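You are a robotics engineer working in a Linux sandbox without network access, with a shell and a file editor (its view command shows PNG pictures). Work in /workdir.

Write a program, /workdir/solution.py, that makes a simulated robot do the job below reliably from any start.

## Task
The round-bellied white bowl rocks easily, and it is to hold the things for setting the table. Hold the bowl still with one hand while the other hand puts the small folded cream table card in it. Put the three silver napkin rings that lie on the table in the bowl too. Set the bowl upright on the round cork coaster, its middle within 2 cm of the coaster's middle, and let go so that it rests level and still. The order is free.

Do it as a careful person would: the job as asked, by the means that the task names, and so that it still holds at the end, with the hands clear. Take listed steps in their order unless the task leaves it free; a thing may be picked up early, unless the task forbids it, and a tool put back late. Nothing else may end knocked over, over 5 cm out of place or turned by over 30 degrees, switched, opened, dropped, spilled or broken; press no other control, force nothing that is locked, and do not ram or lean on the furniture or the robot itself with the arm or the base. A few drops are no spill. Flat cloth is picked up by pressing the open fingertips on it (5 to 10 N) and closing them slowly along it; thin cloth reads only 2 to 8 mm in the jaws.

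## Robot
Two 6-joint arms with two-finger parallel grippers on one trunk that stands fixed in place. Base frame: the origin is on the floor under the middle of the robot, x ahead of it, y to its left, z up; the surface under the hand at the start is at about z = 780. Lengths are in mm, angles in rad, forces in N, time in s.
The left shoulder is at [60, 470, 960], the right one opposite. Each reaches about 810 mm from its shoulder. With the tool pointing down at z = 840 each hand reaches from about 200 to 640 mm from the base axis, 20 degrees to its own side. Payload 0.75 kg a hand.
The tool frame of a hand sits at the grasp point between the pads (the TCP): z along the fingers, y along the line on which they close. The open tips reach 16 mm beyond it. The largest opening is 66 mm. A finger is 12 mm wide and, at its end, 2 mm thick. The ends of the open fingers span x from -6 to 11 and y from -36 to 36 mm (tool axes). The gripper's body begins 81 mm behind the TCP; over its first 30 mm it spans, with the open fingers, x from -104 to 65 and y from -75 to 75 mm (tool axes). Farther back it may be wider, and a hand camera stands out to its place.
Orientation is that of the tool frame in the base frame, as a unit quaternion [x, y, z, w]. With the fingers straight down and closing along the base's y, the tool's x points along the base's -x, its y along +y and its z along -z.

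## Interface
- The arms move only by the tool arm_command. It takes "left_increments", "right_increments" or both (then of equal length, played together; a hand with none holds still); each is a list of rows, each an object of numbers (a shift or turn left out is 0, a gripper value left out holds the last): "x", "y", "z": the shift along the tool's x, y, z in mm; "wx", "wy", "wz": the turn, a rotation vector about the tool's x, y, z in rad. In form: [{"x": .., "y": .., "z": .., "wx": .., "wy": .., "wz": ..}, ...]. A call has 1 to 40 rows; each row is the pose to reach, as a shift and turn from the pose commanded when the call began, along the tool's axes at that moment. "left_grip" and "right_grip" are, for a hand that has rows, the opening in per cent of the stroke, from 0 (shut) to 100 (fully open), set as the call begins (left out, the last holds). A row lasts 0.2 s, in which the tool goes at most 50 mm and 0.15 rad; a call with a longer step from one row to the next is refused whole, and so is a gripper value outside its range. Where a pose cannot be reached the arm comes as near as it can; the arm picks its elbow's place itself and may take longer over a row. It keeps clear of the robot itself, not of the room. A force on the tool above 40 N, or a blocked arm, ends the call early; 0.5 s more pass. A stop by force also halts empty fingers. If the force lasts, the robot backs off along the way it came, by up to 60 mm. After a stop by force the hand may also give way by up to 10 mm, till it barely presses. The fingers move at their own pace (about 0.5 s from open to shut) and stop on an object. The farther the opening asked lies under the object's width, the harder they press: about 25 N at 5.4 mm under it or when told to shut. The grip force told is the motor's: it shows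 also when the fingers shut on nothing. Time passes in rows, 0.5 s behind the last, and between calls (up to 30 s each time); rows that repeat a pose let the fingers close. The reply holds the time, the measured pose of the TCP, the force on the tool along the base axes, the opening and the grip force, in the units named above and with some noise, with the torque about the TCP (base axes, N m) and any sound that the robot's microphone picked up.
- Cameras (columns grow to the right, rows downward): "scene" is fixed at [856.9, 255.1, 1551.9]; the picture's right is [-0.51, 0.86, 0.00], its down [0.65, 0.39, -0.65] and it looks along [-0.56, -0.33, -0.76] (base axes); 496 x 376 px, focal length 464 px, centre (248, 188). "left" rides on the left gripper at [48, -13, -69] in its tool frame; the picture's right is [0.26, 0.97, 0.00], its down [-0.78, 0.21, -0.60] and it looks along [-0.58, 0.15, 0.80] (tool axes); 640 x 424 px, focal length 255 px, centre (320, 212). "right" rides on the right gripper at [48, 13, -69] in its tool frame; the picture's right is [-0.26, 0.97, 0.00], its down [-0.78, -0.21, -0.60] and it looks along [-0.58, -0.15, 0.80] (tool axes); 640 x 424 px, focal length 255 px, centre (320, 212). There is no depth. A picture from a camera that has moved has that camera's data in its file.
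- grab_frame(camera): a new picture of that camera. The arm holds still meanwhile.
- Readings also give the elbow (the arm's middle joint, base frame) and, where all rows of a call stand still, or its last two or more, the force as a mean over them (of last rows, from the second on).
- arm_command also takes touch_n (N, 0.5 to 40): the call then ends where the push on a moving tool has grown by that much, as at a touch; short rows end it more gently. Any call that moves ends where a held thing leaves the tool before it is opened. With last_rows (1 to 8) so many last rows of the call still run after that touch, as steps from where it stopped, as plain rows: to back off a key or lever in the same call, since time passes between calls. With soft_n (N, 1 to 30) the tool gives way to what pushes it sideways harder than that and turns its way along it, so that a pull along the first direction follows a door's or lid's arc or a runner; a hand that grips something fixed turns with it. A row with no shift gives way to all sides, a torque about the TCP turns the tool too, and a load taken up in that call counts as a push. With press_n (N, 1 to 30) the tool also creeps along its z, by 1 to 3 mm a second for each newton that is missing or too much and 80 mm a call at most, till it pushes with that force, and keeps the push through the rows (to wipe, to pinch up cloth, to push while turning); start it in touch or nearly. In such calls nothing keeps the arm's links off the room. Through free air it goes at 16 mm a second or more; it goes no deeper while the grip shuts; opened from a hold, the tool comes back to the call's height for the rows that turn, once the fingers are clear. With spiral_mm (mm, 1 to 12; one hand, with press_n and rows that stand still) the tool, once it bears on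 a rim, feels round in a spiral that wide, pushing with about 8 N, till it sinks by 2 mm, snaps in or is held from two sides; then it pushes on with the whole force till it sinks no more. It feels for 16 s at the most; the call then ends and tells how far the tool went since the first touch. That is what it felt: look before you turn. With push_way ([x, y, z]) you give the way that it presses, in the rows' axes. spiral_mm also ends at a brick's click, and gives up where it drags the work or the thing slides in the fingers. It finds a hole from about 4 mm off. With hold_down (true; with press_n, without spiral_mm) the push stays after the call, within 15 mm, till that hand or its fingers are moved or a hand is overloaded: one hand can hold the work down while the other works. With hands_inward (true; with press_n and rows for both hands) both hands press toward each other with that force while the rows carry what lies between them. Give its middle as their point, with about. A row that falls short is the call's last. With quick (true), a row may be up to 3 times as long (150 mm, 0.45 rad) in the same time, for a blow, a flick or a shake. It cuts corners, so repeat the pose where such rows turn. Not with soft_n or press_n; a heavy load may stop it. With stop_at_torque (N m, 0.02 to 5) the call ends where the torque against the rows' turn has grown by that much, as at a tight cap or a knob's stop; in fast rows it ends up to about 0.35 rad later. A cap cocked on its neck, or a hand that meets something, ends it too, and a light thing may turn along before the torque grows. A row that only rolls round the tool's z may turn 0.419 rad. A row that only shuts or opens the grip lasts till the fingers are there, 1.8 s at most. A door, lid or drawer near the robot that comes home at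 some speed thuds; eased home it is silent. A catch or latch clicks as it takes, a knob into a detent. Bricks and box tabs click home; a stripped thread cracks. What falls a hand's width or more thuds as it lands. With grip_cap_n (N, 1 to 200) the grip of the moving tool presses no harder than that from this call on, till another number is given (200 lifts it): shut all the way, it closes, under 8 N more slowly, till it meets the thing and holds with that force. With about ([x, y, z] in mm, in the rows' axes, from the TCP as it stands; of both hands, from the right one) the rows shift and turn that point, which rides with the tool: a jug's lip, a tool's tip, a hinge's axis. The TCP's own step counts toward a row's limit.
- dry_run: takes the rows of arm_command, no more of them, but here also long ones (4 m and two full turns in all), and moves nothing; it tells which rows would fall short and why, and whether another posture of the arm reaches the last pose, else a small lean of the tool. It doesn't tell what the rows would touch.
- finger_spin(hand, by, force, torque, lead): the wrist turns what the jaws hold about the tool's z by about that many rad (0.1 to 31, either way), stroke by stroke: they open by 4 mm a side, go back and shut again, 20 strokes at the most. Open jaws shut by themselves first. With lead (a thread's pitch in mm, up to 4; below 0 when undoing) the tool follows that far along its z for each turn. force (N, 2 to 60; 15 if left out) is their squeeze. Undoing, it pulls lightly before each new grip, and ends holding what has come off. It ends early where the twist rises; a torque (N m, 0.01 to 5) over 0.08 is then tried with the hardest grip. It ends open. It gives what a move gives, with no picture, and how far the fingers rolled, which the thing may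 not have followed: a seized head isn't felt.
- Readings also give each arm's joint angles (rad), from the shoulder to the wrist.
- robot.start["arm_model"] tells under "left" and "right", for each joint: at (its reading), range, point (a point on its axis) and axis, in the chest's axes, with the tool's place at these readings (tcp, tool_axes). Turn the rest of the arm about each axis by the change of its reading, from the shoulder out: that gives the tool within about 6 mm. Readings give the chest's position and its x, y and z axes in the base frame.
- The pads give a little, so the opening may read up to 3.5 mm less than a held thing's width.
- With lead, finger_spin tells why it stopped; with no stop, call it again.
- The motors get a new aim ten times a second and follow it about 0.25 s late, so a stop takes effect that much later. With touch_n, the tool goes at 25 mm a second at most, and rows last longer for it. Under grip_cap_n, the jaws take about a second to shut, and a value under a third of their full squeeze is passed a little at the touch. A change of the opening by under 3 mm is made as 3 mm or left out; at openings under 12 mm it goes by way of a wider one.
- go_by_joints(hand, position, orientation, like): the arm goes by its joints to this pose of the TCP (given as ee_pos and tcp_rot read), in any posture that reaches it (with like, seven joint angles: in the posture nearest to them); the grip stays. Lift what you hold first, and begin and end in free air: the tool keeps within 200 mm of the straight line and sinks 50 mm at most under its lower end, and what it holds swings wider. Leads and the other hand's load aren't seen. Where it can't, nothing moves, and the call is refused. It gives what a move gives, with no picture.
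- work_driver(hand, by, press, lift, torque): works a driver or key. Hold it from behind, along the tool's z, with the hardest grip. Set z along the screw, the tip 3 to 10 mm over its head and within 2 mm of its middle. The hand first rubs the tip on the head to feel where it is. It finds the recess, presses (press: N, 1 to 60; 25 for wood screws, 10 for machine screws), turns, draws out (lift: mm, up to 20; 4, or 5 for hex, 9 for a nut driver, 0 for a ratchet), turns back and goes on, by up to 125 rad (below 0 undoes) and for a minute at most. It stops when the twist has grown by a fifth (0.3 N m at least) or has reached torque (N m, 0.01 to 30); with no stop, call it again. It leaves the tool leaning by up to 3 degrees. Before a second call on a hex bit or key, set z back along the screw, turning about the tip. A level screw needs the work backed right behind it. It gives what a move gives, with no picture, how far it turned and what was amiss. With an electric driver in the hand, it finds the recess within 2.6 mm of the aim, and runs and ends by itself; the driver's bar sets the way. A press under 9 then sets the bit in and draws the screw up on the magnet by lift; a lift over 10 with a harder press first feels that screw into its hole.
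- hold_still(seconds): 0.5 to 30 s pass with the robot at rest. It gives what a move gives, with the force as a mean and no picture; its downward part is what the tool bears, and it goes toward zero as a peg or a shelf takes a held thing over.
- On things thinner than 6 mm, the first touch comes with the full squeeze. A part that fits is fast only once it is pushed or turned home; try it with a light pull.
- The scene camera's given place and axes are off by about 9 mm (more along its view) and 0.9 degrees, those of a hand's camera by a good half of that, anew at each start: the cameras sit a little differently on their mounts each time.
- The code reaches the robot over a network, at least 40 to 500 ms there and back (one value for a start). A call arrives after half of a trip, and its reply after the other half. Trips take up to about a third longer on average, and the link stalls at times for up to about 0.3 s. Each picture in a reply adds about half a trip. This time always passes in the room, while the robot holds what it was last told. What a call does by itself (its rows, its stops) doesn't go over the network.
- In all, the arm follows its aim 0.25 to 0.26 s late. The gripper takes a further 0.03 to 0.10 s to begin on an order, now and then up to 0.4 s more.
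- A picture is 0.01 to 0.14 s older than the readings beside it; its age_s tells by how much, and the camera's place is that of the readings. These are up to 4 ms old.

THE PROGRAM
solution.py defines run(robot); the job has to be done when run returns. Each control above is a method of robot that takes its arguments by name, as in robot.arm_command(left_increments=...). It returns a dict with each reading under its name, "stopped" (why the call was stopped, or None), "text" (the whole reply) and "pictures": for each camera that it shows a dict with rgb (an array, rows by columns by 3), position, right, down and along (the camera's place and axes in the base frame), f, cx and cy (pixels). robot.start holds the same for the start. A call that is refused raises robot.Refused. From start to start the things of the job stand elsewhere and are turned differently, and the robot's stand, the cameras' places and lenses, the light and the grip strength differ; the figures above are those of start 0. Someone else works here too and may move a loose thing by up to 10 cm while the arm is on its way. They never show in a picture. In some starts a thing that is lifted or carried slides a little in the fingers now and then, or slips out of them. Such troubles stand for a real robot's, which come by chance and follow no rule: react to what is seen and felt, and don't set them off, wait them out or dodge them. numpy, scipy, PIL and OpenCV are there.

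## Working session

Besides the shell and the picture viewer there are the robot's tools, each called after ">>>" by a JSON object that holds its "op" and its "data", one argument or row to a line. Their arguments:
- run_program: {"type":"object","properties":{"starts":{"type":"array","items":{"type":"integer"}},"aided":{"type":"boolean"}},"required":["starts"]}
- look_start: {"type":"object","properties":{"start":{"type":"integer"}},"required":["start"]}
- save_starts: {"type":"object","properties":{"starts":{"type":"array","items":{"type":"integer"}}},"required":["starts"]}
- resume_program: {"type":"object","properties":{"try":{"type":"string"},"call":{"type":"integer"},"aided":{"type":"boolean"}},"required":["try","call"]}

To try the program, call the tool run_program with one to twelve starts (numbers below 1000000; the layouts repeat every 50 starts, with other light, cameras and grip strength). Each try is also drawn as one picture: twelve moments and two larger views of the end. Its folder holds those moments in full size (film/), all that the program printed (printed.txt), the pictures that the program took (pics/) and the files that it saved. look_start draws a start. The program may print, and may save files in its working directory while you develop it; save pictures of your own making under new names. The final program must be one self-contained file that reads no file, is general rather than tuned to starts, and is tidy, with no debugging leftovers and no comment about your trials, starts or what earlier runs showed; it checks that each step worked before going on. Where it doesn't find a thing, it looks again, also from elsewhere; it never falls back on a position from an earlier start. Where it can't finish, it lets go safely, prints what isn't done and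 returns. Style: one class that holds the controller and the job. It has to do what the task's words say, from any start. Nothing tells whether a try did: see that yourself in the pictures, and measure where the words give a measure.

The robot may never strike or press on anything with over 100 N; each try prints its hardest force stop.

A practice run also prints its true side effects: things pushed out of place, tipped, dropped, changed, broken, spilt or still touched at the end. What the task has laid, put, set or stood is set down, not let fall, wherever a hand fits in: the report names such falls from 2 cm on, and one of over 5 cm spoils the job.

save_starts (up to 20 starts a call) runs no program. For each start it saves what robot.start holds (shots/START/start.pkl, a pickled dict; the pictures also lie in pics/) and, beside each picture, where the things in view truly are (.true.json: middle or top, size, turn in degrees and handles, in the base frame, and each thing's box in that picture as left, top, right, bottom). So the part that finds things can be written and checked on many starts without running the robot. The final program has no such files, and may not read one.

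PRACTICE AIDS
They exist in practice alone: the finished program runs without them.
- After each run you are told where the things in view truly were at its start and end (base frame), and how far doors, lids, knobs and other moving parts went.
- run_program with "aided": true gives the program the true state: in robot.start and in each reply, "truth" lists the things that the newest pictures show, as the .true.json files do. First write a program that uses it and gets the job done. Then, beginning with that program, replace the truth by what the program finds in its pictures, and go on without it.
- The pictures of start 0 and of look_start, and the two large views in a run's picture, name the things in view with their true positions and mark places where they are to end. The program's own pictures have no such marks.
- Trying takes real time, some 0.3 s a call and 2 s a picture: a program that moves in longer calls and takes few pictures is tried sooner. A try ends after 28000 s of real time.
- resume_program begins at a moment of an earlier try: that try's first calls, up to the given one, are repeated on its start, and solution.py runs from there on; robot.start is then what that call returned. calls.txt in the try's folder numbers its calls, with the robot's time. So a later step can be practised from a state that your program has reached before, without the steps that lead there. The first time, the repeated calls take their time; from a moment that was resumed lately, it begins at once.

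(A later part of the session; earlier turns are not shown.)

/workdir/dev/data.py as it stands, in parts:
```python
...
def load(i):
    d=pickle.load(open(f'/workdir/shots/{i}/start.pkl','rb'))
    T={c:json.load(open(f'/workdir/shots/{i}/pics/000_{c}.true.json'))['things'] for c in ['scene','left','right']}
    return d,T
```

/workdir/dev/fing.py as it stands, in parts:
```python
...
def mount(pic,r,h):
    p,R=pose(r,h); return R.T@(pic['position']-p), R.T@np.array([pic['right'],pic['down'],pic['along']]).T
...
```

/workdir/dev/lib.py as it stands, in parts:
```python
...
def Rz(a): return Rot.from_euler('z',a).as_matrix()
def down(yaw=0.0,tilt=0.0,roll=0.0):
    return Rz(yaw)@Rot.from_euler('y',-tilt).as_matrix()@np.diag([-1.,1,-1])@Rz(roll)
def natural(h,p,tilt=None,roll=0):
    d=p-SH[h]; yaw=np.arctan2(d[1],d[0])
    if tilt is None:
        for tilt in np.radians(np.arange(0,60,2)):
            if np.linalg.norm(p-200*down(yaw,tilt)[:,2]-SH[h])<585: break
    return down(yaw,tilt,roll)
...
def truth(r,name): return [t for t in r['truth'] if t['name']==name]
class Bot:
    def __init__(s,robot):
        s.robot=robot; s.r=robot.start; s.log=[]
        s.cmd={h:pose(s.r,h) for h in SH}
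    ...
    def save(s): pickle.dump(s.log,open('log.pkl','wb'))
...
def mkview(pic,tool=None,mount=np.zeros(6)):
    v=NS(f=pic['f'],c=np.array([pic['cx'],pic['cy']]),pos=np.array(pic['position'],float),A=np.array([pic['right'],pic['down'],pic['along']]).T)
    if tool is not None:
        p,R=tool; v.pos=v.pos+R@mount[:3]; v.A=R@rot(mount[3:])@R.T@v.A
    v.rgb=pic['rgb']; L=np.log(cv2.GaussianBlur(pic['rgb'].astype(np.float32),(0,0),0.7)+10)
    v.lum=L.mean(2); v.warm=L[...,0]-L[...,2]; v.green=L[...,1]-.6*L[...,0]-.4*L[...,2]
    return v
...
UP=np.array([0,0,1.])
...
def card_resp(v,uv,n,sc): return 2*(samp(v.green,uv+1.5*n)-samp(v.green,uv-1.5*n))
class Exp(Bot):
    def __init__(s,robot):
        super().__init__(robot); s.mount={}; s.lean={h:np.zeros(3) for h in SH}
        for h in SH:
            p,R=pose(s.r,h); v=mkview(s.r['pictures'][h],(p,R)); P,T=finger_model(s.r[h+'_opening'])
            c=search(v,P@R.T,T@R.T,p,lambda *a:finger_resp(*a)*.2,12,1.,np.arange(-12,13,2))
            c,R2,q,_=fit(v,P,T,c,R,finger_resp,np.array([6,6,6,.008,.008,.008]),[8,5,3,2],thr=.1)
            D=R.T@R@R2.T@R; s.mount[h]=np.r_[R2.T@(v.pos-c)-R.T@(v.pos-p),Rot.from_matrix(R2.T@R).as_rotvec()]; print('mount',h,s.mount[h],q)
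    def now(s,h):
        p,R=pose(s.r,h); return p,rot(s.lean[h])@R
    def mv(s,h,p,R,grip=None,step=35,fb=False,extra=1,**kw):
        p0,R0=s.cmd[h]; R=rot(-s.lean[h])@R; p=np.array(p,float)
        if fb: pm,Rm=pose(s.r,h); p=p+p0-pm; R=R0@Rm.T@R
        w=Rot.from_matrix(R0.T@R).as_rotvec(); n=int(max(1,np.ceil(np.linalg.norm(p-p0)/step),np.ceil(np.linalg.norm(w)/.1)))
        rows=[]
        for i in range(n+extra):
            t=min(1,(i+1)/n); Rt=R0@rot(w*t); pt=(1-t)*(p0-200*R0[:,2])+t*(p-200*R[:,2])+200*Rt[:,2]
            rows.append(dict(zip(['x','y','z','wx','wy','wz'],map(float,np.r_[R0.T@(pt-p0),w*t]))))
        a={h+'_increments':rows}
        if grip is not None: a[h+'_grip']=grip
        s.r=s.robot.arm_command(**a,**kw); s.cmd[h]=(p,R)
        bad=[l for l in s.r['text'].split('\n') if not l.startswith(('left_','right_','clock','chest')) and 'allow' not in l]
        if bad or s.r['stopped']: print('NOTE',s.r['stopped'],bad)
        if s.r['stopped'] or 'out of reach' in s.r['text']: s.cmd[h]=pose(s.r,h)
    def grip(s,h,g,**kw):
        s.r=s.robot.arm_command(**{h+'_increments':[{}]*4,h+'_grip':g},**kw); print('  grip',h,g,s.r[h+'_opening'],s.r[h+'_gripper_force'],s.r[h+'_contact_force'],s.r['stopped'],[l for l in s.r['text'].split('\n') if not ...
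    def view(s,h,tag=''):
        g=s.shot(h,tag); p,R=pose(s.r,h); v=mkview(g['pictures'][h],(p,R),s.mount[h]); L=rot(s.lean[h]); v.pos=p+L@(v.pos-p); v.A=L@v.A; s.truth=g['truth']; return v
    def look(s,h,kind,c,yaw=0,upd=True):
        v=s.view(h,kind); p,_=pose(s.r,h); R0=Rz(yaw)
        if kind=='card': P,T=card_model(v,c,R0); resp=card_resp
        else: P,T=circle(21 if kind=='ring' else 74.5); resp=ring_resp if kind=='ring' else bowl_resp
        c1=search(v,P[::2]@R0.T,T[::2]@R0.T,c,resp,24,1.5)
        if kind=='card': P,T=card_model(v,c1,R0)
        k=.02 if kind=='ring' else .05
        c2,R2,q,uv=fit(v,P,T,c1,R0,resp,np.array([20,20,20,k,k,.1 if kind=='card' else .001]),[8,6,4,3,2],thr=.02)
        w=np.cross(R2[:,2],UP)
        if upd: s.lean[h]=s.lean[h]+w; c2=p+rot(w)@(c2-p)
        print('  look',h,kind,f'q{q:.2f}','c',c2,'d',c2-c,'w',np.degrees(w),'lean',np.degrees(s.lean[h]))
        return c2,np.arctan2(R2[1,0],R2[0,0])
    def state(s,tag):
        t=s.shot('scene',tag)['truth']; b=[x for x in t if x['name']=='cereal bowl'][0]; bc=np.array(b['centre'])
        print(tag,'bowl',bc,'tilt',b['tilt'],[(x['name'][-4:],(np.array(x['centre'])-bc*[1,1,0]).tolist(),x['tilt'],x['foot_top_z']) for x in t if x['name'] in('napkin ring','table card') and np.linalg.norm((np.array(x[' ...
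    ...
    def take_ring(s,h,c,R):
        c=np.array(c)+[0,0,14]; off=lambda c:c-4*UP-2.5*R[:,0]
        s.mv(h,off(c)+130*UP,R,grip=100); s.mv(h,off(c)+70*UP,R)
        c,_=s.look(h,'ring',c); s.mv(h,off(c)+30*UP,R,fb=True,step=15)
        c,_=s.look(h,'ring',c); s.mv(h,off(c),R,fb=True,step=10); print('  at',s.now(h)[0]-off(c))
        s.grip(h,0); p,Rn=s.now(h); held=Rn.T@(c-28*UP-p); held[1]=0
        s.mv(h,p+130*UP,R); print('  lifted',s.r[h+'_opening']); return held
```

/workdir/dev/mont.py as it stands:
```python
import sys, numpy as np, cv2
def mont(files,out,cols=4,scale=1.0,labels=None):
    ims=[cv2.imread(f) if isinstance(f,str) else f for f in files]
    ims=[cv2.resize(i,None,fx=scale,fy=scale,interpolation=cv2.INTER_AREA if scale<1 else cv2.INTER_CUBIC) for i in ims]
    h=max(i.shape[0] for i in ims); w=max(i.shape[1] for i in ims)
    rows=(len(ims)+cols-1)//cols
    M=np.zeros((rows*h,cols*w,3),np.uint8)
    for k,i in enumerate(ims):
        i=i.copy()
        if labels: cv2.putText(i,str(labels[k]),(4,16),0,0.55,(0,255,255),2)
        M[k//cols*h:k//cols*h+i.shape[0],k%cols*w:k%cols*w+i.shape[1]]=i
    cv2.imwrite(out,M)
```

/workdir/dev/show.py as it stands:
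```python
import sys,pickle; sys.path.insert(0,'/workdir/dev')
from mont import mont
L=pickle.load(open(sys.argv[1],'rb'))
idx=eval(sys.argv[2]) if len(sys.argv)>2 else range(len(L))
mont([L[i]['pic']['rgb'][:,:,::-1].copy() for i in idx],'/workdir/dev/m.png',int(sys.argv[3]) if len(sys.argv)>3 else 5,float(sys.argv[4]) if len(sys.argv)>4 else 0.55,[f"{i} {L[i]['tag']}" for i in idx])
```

View /workdir/dev/m.png

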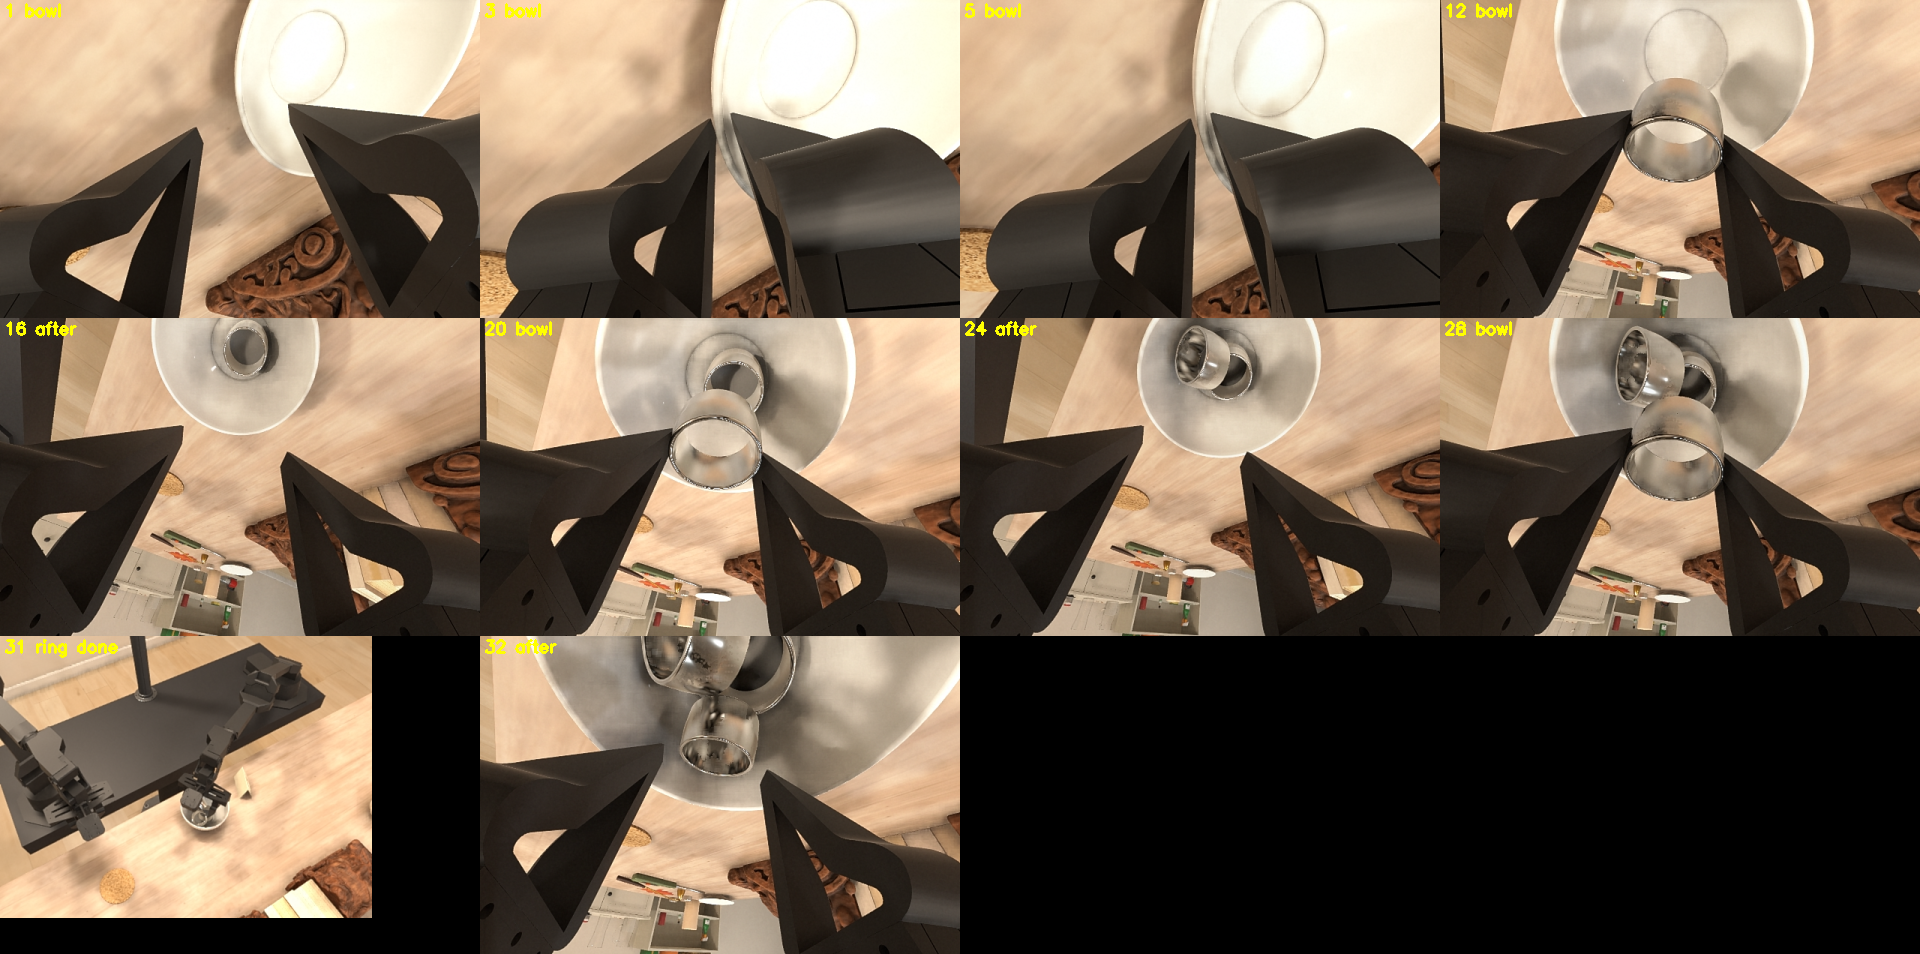

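```bash
cd /workdir; sed -n 18,30p runs/006_start17/calls.txt; python3 - <<'E'
s=open('/workdir/dev/lib.py').read()
s=s.replace("""        super().__init__(robot); s.mount={}""","""        super().__init__(robot); s.mount={}
        if 'left_ee_pos' not in s.r: s.r=robot.hold_still(seconds=.5)
        s.mount={}""").replace("s.robot=robot; s.r=robot.start; s.log=[]","s.robot=robot; s.r=robot.start if 'left_ee_pos' in robot.start else robot.hold_still(seconds=.5); s.log=[]")
s=s.replace("v=mkview(s.r['pictures'][h],(p,R)); P,T","v=mkview((s.r if h in s.r['pictures'] else robot.grab_frame(camera=h))['pictures'][h],(p,R)); P,T")
s=s.replace("print('mount',h,s.mount[h],q)","pass")
s=s.replace("        print('  look',h,kind","        if s.verbose or q<.4: print('  look',h,kind").replace("class Exp(Bot):","class Exp(Bot):\n    verbose=False")
s+='''    def take_card(s,t,tilt=0,depth=20,g=0,**kw):
        h='left'; c=np.array(t['centre'])*[1,1,0]+780*UP; yaw=np.radians((t['yaw']+90+50)%180-90-50)
        off=lambda c:c+(55+16-depth)*UP-2.5*R[:,0]; R=down(yaw,tilt)
        s.mv(h,off(c)+130*UP,R,grip=70); s.mv(h,off(c)+80*UP,R)
        c,yaw=s.look(h,'card',c,yaw); R=down(yaw,tilt); s.mv(h,off(c)+40*UP,R,fb=True,step=15)
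        c,yaw=s.look(h,'card',c,yaw); R=down(yaw,tilt); s.mv(h,off(c),R,fb=True,step=10); print('  at',s.now(h)[0]-off(c))
        s.grip(h,g,**kw); p,Rn=s.now(h); held=Rn.T@(c-p); held[1]=0; s.view(h,'card held')
        s.mv(h,p+100*UP,R,step=20); print('  lifted',s.r[h+'_opening']); s.view(h,'card lifted'); print([x for x in s.truth if 'card' in x['name']],s.now(h)[0]); return held
    def bowl(s,t): return np.array([x for x in t if x['name']=='cereal bowl'][0]['centre'])+[0,0,33]
'''
open('/workdir/dev/lib.py','w').write(s)
E
cat dev/lib.py > solution.py; cat >> solution.py <<'E'
def run(robot):
    b=Exp(robot)
    try: job(b,dict(truth=b.state('start')))
    finally: b.save()
def job(b,r):
    rings=[np.array(t['centre']) for t in truth(r,'napkin ring')]
    card=truth(r,'table card')[0]; bc=b.bowl(r['truth']); b.verbose=True
    held=b.take_card(card); b.verbose=False
    R2=natural('left',bc,np.radians(15)); back=R2[:,0]*[1,1,0]; back/=np.linalg.norm(back)
    R3=natural('left',bc,np.radians(20)); b.mv('left',bc+100*UP+50*back,R3); b.mv('left',bc+70*UP+30*back,R3); b.look('left','bowl',bc); 
    R4=natural('left',bc,np.radians(8)); 
    b.mv('left',bc-47*UP-R4@held+50*UP,R4,step=10);b.mv('left',bc-47*UP-R4@held,R4,fb=True,step=8); b.state('card low'); b.grip('left',50); b.state('card released')
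    b.mv('left',bc+100*UP+50*back,R3,step=20); b.view('left','after')
    side=np.cross(UP,back)
    for k,c in enumerate(rings):
        R=natural('left',c+[0,0,20],None)
        tilt=max(np.arccos(-R[2,2]),np.radians(15)); R=natural('left',c,tilt)
        held=b.take_ring('left',c,R)
        bc=b.bowl(b.state('pre'))
        b.mv('left',bc+110*UP+30*back,R3); b.mv('left',bc+80*UP+30*back,R3)
        bc,_=b.look('left','bowl',bc)
        tgt=bc+[40*side,-40*side,35*side+25*back][k]+(-67+[38,38,50][k])*UP
        R5=R2@Rz(np.radians(80))
        b.mv('left',tgt-R5@held+50*UP,R5)
        b.mv('left',tgt-R5@held,R5,fb=True,step=10); print('  at',b.now('left')[0]-tgt+R5@held,b.r['left_contact_force']); b.state('ring low')
        b.grip('left',82); 
        b.mv('left',tgt-R5@held+60*UP,R5,step=20); b.mv('left',bc+100*UP+50*back,R3); b.state('ring done'); b.view('left','after')
E
```

```text
18 26.8 s arm_command
19 27.3 s grab_frame
20 29.2 s arm_command
21 31.8 s arm_command
22 34.8 s arm_command
23 36.4 s arm_command
24 36.9 s grab_frame
25 39.1 s arm_command
26 39.6 s grab_frame
27 41.9 s arm_command
28 43.8 s arm_command
29 45.7 s arm_command
30 46.3 s grab_frame
```

>>> {"op": "resume_program", "data": {
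  "try": "runs/006_start17",
  "call": 21,
  "aided": true
}}

```text
start 17: the program ran to its end; ended at 168 s after 83 calls; force stops 1, the hardest at 40 N; side effects: napkin ring was let fall 3 cm into its place; napkin ring was let fall 3 cm into its place; picture: runs/007_start17/film.png
truly, at the start (base frame, mm): cereal bowl middle [431.0, -93.0, 814.0], turned -146.0 degrees; table card middle [324.0, 93.0, 808.0], turned 155.0 degrees; bowl top [431.0, -93.0, 788.0], turned -146.0 degrees; napkin ring middle [491.0, 100.0, 794.0], turned 55.0 degrees; napkin ring middle [300.0, 205.0, 794.0], turned 5.0 degrees; napkin ring middle [483.0, 207.0, 794.0], turned 69.0 degrees; coaster top [405.0, -415.0, 786.0], turned -105.0 degrees; coaster middle [405.0, -415.0, 783.0], turned -105.0 degrees
truly, at the end (base frame, mm): cereal bowl middle [327.0, -85.0, 814.0], turned -153.0 degrees; table card middle [332.0, 83.0, 808.0], turned 155.0 degrees; bowl top [327.0, -85.0, 788.0], turned -153.0 degrees; napkin ring middle [315.0, -88.0, 802.0], turned -62.0 degrees; napkin ring middle [360.0, -74.0, 818.0], turned -88.0 degrees; napkin ring middle [294.0, -75.0, 823.0], turned -52.0 degrees; coaster top [405.0, -415.0, 786.0], turned -105.0 degrees; coaster middle [405.0, -415.0, 783.0], turned -105.0 degrees; short tan coverless book middle [742.0, -16.0, 853.0], turned 0.0 degrees; short pale coverless book middle [743.0, -49.0, 854.0], turned 0.0 degrees; tall coverless book middle [743.0, -78.0, 864.0], turned 0.0 degrees; glue-stained coverless book middle [741.0, -110.0, 860.0], turned 0.0 degrees; thin coverless book middle [743.0, -139.0, 865.0], turned 0.0 degrees
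None ['stops so far: 1, the hardest at 40 N']
NOTE None ['stops so far: 1, the hardest at 40 N']
NOTE None ['stops so far: 1, the hardest at 40 N']
NOTE None ['stops so far: 1, the hardest at 40 N']
  at [0.6 1.3 0.2]
  grip left 0 43.9 31.5 [-0.9, 0.5, 6.7] None ['stops so far: 1, the hardest at 40 N']
NOTE None ['stops so far: 1, the hardest at 40 N']
  lifted 43.9
pre bowl [339. -85. 814.] tilt 0 [('ring', [-6.0, -1.0, 802.0], 0, [788.0, 816.0])]
NOTE None ['stops so far: 1, the hardest at 40 N']
NOTE None ['stops so far: 1, the hardest at 40 N']
NOTE None ['stops so far: 1, the hardest at 40 N']
NOTE None ['stops so far: 1, the hardest at 40 N']
  at [ 1.3 -1.1  3.9] [2.3, -4.9, 5.7]
ring low bowl [339. -85. 814.] tilt 0 [('ring', [-6.0, -1.0, 802.0], 0, [788.0, 816.0]), ('ring', [30.0, 17.0, 835.0], 20, [813.0, 857.0])]
  grip left 82 54.4 0.1 [3.4, -8.0, 3.3] None ['stops so far: 1, the hardest at 40 N']
NOTE None ['stops so far: 1, the hardest at 40 N']
NOTE None ['stops so far: 1, the hardest at 40 N']
ring done bowl [339. -85. 814.] tilt 0 [('ring', [-12.0, -4.0, 802.0], 0, [788.0, 816.0]), ('ring', [31.0, 14.0, 819.0], 32, [791.0, 846.0])]
NOTE None ['stops so far: 1, the hardest at 40 N']
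NOTE None ['stops so far: 1, the hardest at 40 N']
NOTE None ['stops so far: 1, the hardest at 40 N']
NOTE None ['stops so far: 1, the hardest at 40 N']
  at [-1.1  0.8 -1. ]
  grip left 0 44.5 31.7 [-7.5, 4.9, 3.0] None ['stops so far: 1, the hardest at 40 N']
NOTE None ['stops so far: 1, the hardest at 40 N']
  lifted 44.5
pre bowl [339. -85. 814.] tilt 0 [('ring', [-12.0, -4.0, 802.0], 0, [788.0, 816.0]), ('ring', [31.0, 14.0, 819.0], 32, [791.0, 846.0])]
NOTE None ['stops so far: 1, the hardest at 40 N']
NOTE None ['stops so far: 1, the hardest at 40 N']
NOTE None ['stops so far: 1, the hardest at 40 N']
NOTE None ['stops so far: 1, the hardest at 40 N']
  at [-0.2 -3.   7.6] [2.3, -4.6, 5.3]
ring low bowl [337. -84. 816.] tilt 4 [('ring', [-11.0, -4.0, 803.0], 4, [787.0, 819.0]), ('ring', [31.0, 15.0, 822.0], 34, [794.0, 849.0]), ('ring', [-47.0, 3.0, 853.0], 19, [829.0, 877.0])]
  grip left 82 54.4 0.0 [2.3, -6.4, 6.1] None ['stops so far: 1, the hardest at 40 N']
NOTE None ['stops so far: 1, the hardest at 40 N']
NOTE None ['stops so far: 1, the hardest at 40 N']
ring done bowl [327. -85. 814.] tilt 0 [('ring', [-12.0, -3.0, 802.0], 0, [788.0, 816.0]), ('ring', [33.0, 11.0, 818.0], 31, [791.0, 845.0]), ('ring', [-33.0, 10.0, 823.0], 42, [794.0, 853.0])]
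```

```bash
cd /workdir; D=$(ls -d runs/* | tail -1); echo $D; cat $D/printed.txt | head -12; python3 -c "
import pickle
L=pickle.load(open('$D/log.pkl','rb')); print([i for i,e in enumerate(L) if e['tag'] in ('card held','card lifted','after','card low','ring done')])" > /tmp/idx; python3 dev/show.py $D/log.pkl "$(cat /tmp/idx)" 4 0.7
```

```text
runs/007_start17
start bowl [348. -82. 814.] tilt 0 []
  look left card q0.93 c [325.5  94.5 780.7] d [1.5 1.5 0.7] w [-2.2  1.4  0. ] lean [-2.2  1.4  0. ]
  look left card q0.92 c [325.8  94.1 780.3] d [ 0.2 -0.4 -0.4] w [-0.3 -0.2  0. ] lean [-2.5  1.1  0. ]
  at [ 0.7 -1.2  1.1]
  grip left 0 8.2 31.8 [-0.8, 2.3, 13.5] None []
NOTE stopped in row 3 (left hand): the force on the tool passed its limit at 40 N (the readings are from after the stop); the commanded pose is now the measured one ['stops so far: 1, the hardest at 40 N', 'stopped in row 3 (left hand): the force on the tool passed its limit at 40 N (the readings are from after the stop); the commanded pose is now the measured one']
  lifted 0.0
[{'name': 'table card', 'centre': [332.0, 84.0, 807.0], 'size': [90.0, 46.0, 55.0], 'yaw': 155.0, 'tilt': 0, 'foot_top_z': [779.0, 835.0], 'handles': [[332.0, 84.0, 827.0]]}] [330.9  87.1 848.5]
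NOTE None ['stops so far: 1, the hardest at 40 N']
NOTE None ['stops so far: 1, the hardest at 40 N']
NOTE None ['left hand out of reach, approached as far as the arm can: row 4 (row 4: the arm is stretched; short by 4.0 mm and 0.017 rad)', 'stops so far: 1, the hardest at 40 N']
NOTE None ['stops so far: 1, the hardest at 40 N']
```

View /workdir/dev/m.png

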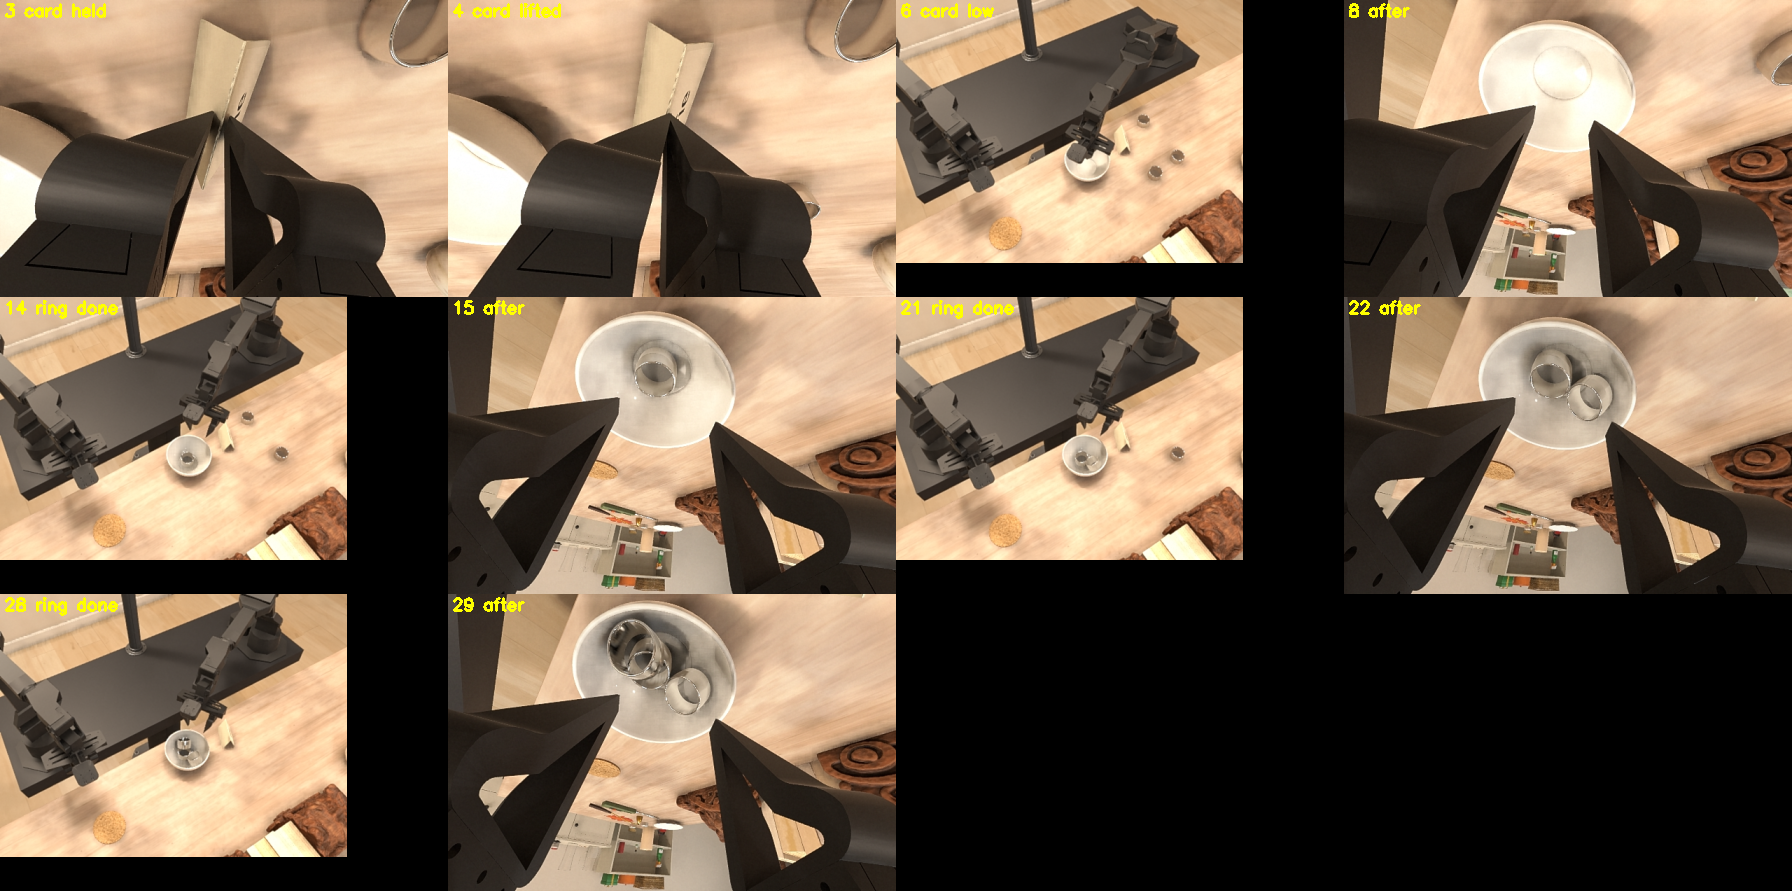

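```bash
cd /workdir
sed -i "s/and 'allow' not in l\]/and 'allow' not in l and 'so far' not in l]/g" dev/lib.py
cat dev/lib.py > solution.py; cat >> solution.py <<'E'
def run(robot):
    b=Exp(robot)
    try: job(b,dict(truth=b.state('start')))
    finally: b.save()
def job(s,r):
    h='left'; t=truth(r,'table card')[0]
    for depth,g,cap in [(23,0,1),(23,0,3),(23,0,6),(23,26,200),(32,0,2),(14,0,2)]:
        c=np.array(t['centre'])*[1,1,0]+780*UP; yaw=np.radians((t['yaw']+90+50)%180-90-50)
        off=lambda c:c+(55+16-depth)*UP-2.5*R[:,0]; R=down(yaw)
        s.mv(h,off(c)+100*UP,R,grip=70); s.mv(h,off(c)+50*UP,R)
        c,yaw=s.look(h,'card',c,yaw); R=down(yaw); s.mv(h,off(c),R,fb=True,step=10); print('TEST',depth,g,cap,'at',s.now(h)[0]-off(c))
        s.grip(h,g,grip_cap_n=cap); print(s.now(h)[0]-off(c))
        s.mv(h,off(c)+40*UP,R,step=8)
        for k in range(3):
            s.view(h,'card lifted'); t=[x for x in s.truth if 'card' in x['name']][0]
            print('  ',s.r['clock'],s.r[h+'_opening'],s.r[h+'_gripper_force'],s.r[h+'_contact_force'],t['centre'],t['tilt'],s.now(h)[0]); s.r=s.robot.hold_still(seconds=5)
        s.mv(h,off(c)-4*UP,R,step=8); s.grip(h,70); s.view(h,'x'); t=[x for x in s.truth if 'card' in x['name']][0]
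E
```

```text
(no output)
```

>>> {"op": "resume_program", "data": {
  "try": "runs/006_start17",
  "call": 21,
  "aided": true
}}

```text
start 17: the program ran to its end; ended at 261 s after 93 calls; force stops 0; side effects: table card was let fall 4 cm into its place; picture: runs/008_start17/film.png
truly, at the start (base frame, mm): cereal bowl middle [431.0, -93.0, 814.0], turned -146.0 degrees; table card middle [324.0, 93.0, 808.0], turned 155.0 degrees; bowl top [431.0, -93.0, 788.0], turned -146.0 degrees; napkin ring middle [491.0, 100.0, 794.0], turned 55.0 degrees; napkin ring middle [300.0, 205.0, 794.0], turned 5.0 degrees; napkin ring middle [483.0, 207.0, 794.0], turned 69.0 degrees; coaster top [405.0, -415.0, 786.0], turned -105.0 degrees; coaster middle [405.0, -415.0, 783.0], turned -105.0 degrees
truly, at the end (base frame, mm): cereal bowl middle [348.0, -82.0, 814.0], turned -140.0 degrees; table card middle [350.0, 71.0, 808.0], turned 153.0 degrees; bowl top [348.0, -82.0, 788.0], turned -140.0 degrees; napkin ring middle [491.0, 100.0, 794.0], turned 55.0 degrees; napkin ring middle [300.0, 205.0, 794.0], turned 5.0 degrees; napkin ring middle [483.0, 207.0, 794.0], turned 69.0 degrees; coaster top [405.0, -415.0, 786.0], turned -105.0 degrees; coaster middle [405.0, -415.0, 783.0], turned -105.0 degrees; dark carved bookend middle [739.0, 124.0, 878.0], turned -180.0 degrees; short tan coverless book middle [742.0, -16.0, 853.0], turned 0.0 degrees; short pale coverless book middle [743.0, -49.0, 854.0], turned 0.0 degrees; tall coverless book middle [743.0, -78.0, 864.0], turned 0.0 degrees; glue-stained coverless book middle [741.0, -110.0, 860.0], turned 0.0 degrees; thin coverless book middle [743.0, -139.0, 865.0], turned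 0.0 degrees
.0, 96.0, 841.0] 1 [328.5  95.5 860.1]
   60.5 17.7 0.5 [3.0, -4.6, -4.9] [323.0, 96.0, 842.0] 1 [329.   94.7 861.9]
  grip left 70 46.6 0.0 [-2.2, 1.9, 3.6] None []
TEST 23 0 3 at [ 1.2 -0.9 -0.7]
  grip left 0 17.7 1.2 [-0.3, -0.1, 3.5] None []
[ 0.1 -0.7 -2.8]
   85.2 17.7 1.7 [0.0, 0.8, -8.6] [325.0, 95.0, 840.0] 1 [329.2  93.7 857.1]
   91.7 17.7 1.5 [3.8, -4.2, -5.8] [325.0, 93.0, 842.0] 1 [329.8  92.9 859.9]
   98.4 17.7 2.0 [3.7, -5.6, -6.1] [325.0, 93.0, 844.0] 1 [329.9  92.4 861.8]
  grip left 70 45.9 0.1 [-1.1, 2.4, 4.5] None []
TEST 23 0 6 at [-0.6 -2.1 -0.2]
  grip left 0 15.6 4.2 [0.7, -2.7, 4.4] None []
[-0.5 -0.9 -1.6]
   123.3 14.6 5.2 [0.1, -0.1, -8.9] [328.0, 91.0, 840.0] 1 [332.1  91.3 858.3]
   129.9 14.6 4.6 [2.7, -3.6, -6.3] [329.0, 90.0, 843.0] 1 [332.7  90.2 861.1]
   136.4 14.6 4.6 [3.0, -4.3, -4.5] [329.0, 90.0, 844.0] 1 [333.4  89.7 862.7]
  grip left 70 46.6 0.0 [-0.9, 0.7, 4.9] None []
TEST 23 26 200 at [-0.4 -2.1 -0.7]
  grip left 26 18.0 1.5 [-4.6, 7.0, 0.1] stopped in row 3 (left hand): the held thing left the tool; the commanded pose is now the measured one ['stopped in row 3 (left hand): the held thing left the tool; the commanded pose is now the measured one']
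[ 0.3 -0.9 -1.7]
   159.8 17.3 1.5 [-1.0, 0.1, -8.8] [332.0, 86.0, 846.0] 0 [337.2  84.8 864.7]
   166.4 17.3 1.4 [2.2, -3.9, -6.7] [333.0, 85.0, 848.0] 0 [338.   84.  867.6]
   173.3 17.3 1.3 [3.9, -6.0, -3.5] [334.0, 84.0, 850.0] 1 [338.2  83.8 869.4]
  grip left 70 46.2 0.1 [2.4, -3.8, 4.9] None []
TEST 32 0 2 at [ 0.3 -2.9  0.3]
  grip left 0 21.4 2.2 [-2.0, 1.9, 3.9] None []
[ 0.3 -2.8 -1.8]
   198.2 21.4 2.3 [-1.1, 0.9, -8.8] [336.0, 80.0, 846.0] 1 [340.9  79.2 855.8]
   204.8 21.4 2.6 [1.9, -1.7, -6.4] [337.0, 79.0, 848.0] 1 [342.   78.1 858.5]
   211.4 21.4 1.8 [3.8, -6.1, -4.8] [337.0, 78.0, 850.0] 1 [342.4  77.4 860.3]
  grip left 70 46.6 0.1 [0.7, -0.8, 5.4] None []
TEST 14 0 2 at [-0.3 -2.7 -0.7]
  grip left 0 13.6 2.8 [-6.6, 8.4, 2.2] None []
[ 0.3 -1.6 -4.1]
   236.8 13.6 3.6 [-0.8, 1.7, -9.1] [341.0, 73.0, 848.0] 1 [345.7  72.4 873.5]
   243.3 13.6 3.9 [2.0, -2.5, -6.5] [342.0, 72.0, 850.0] 1 [346.1  71.3 876.3]
   250.1 0.0 25.0 [5.8, -8.5, -2.8] [350.0, 71.0, 808.0] 0 [346.4  70.8 878.2]
NOTE stopped in row 1 (left hand): the held thing left the tool; the commanded pose is now the measured one ['stopped in row 1 (left hand): the held thing left the tool; the commanded pose is now the measured one']
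  grip left 70 45.9 0.2 [-5.6, 7.2, -3.0] None []
```

```bash
cd /workdir; ls; ls dev runs; wc -l dev/*.py solution.py
```

```text
dev
pics
runs
shots
solution.py
start0
dev:
base.py
data.py
exp.py
feat.py
fing.py
fingfit.pkl
fingfit.py
lib.py
m.png
m0.png
m1.png
m2.png
mont.py
rect.py
show.py
v0.py

runs:
003_start0
004_start0
004_start1
004_start17
004_start24
004_start4
004_start6
005_start5
006_start17
007_start17
008_start17
   36 dev/base.py
    5 dev/data.py
   87 dev/exp.py
   23 dev/feat.py
   19 dev/fing.py
   64 dev/fingfit.py
  175 dev/lib.py
   12 dev/mont.py
   28 dev/rect.py
    5 dev/show.py
   64 dev/v0.py
  192 solution.py
  710 total
```

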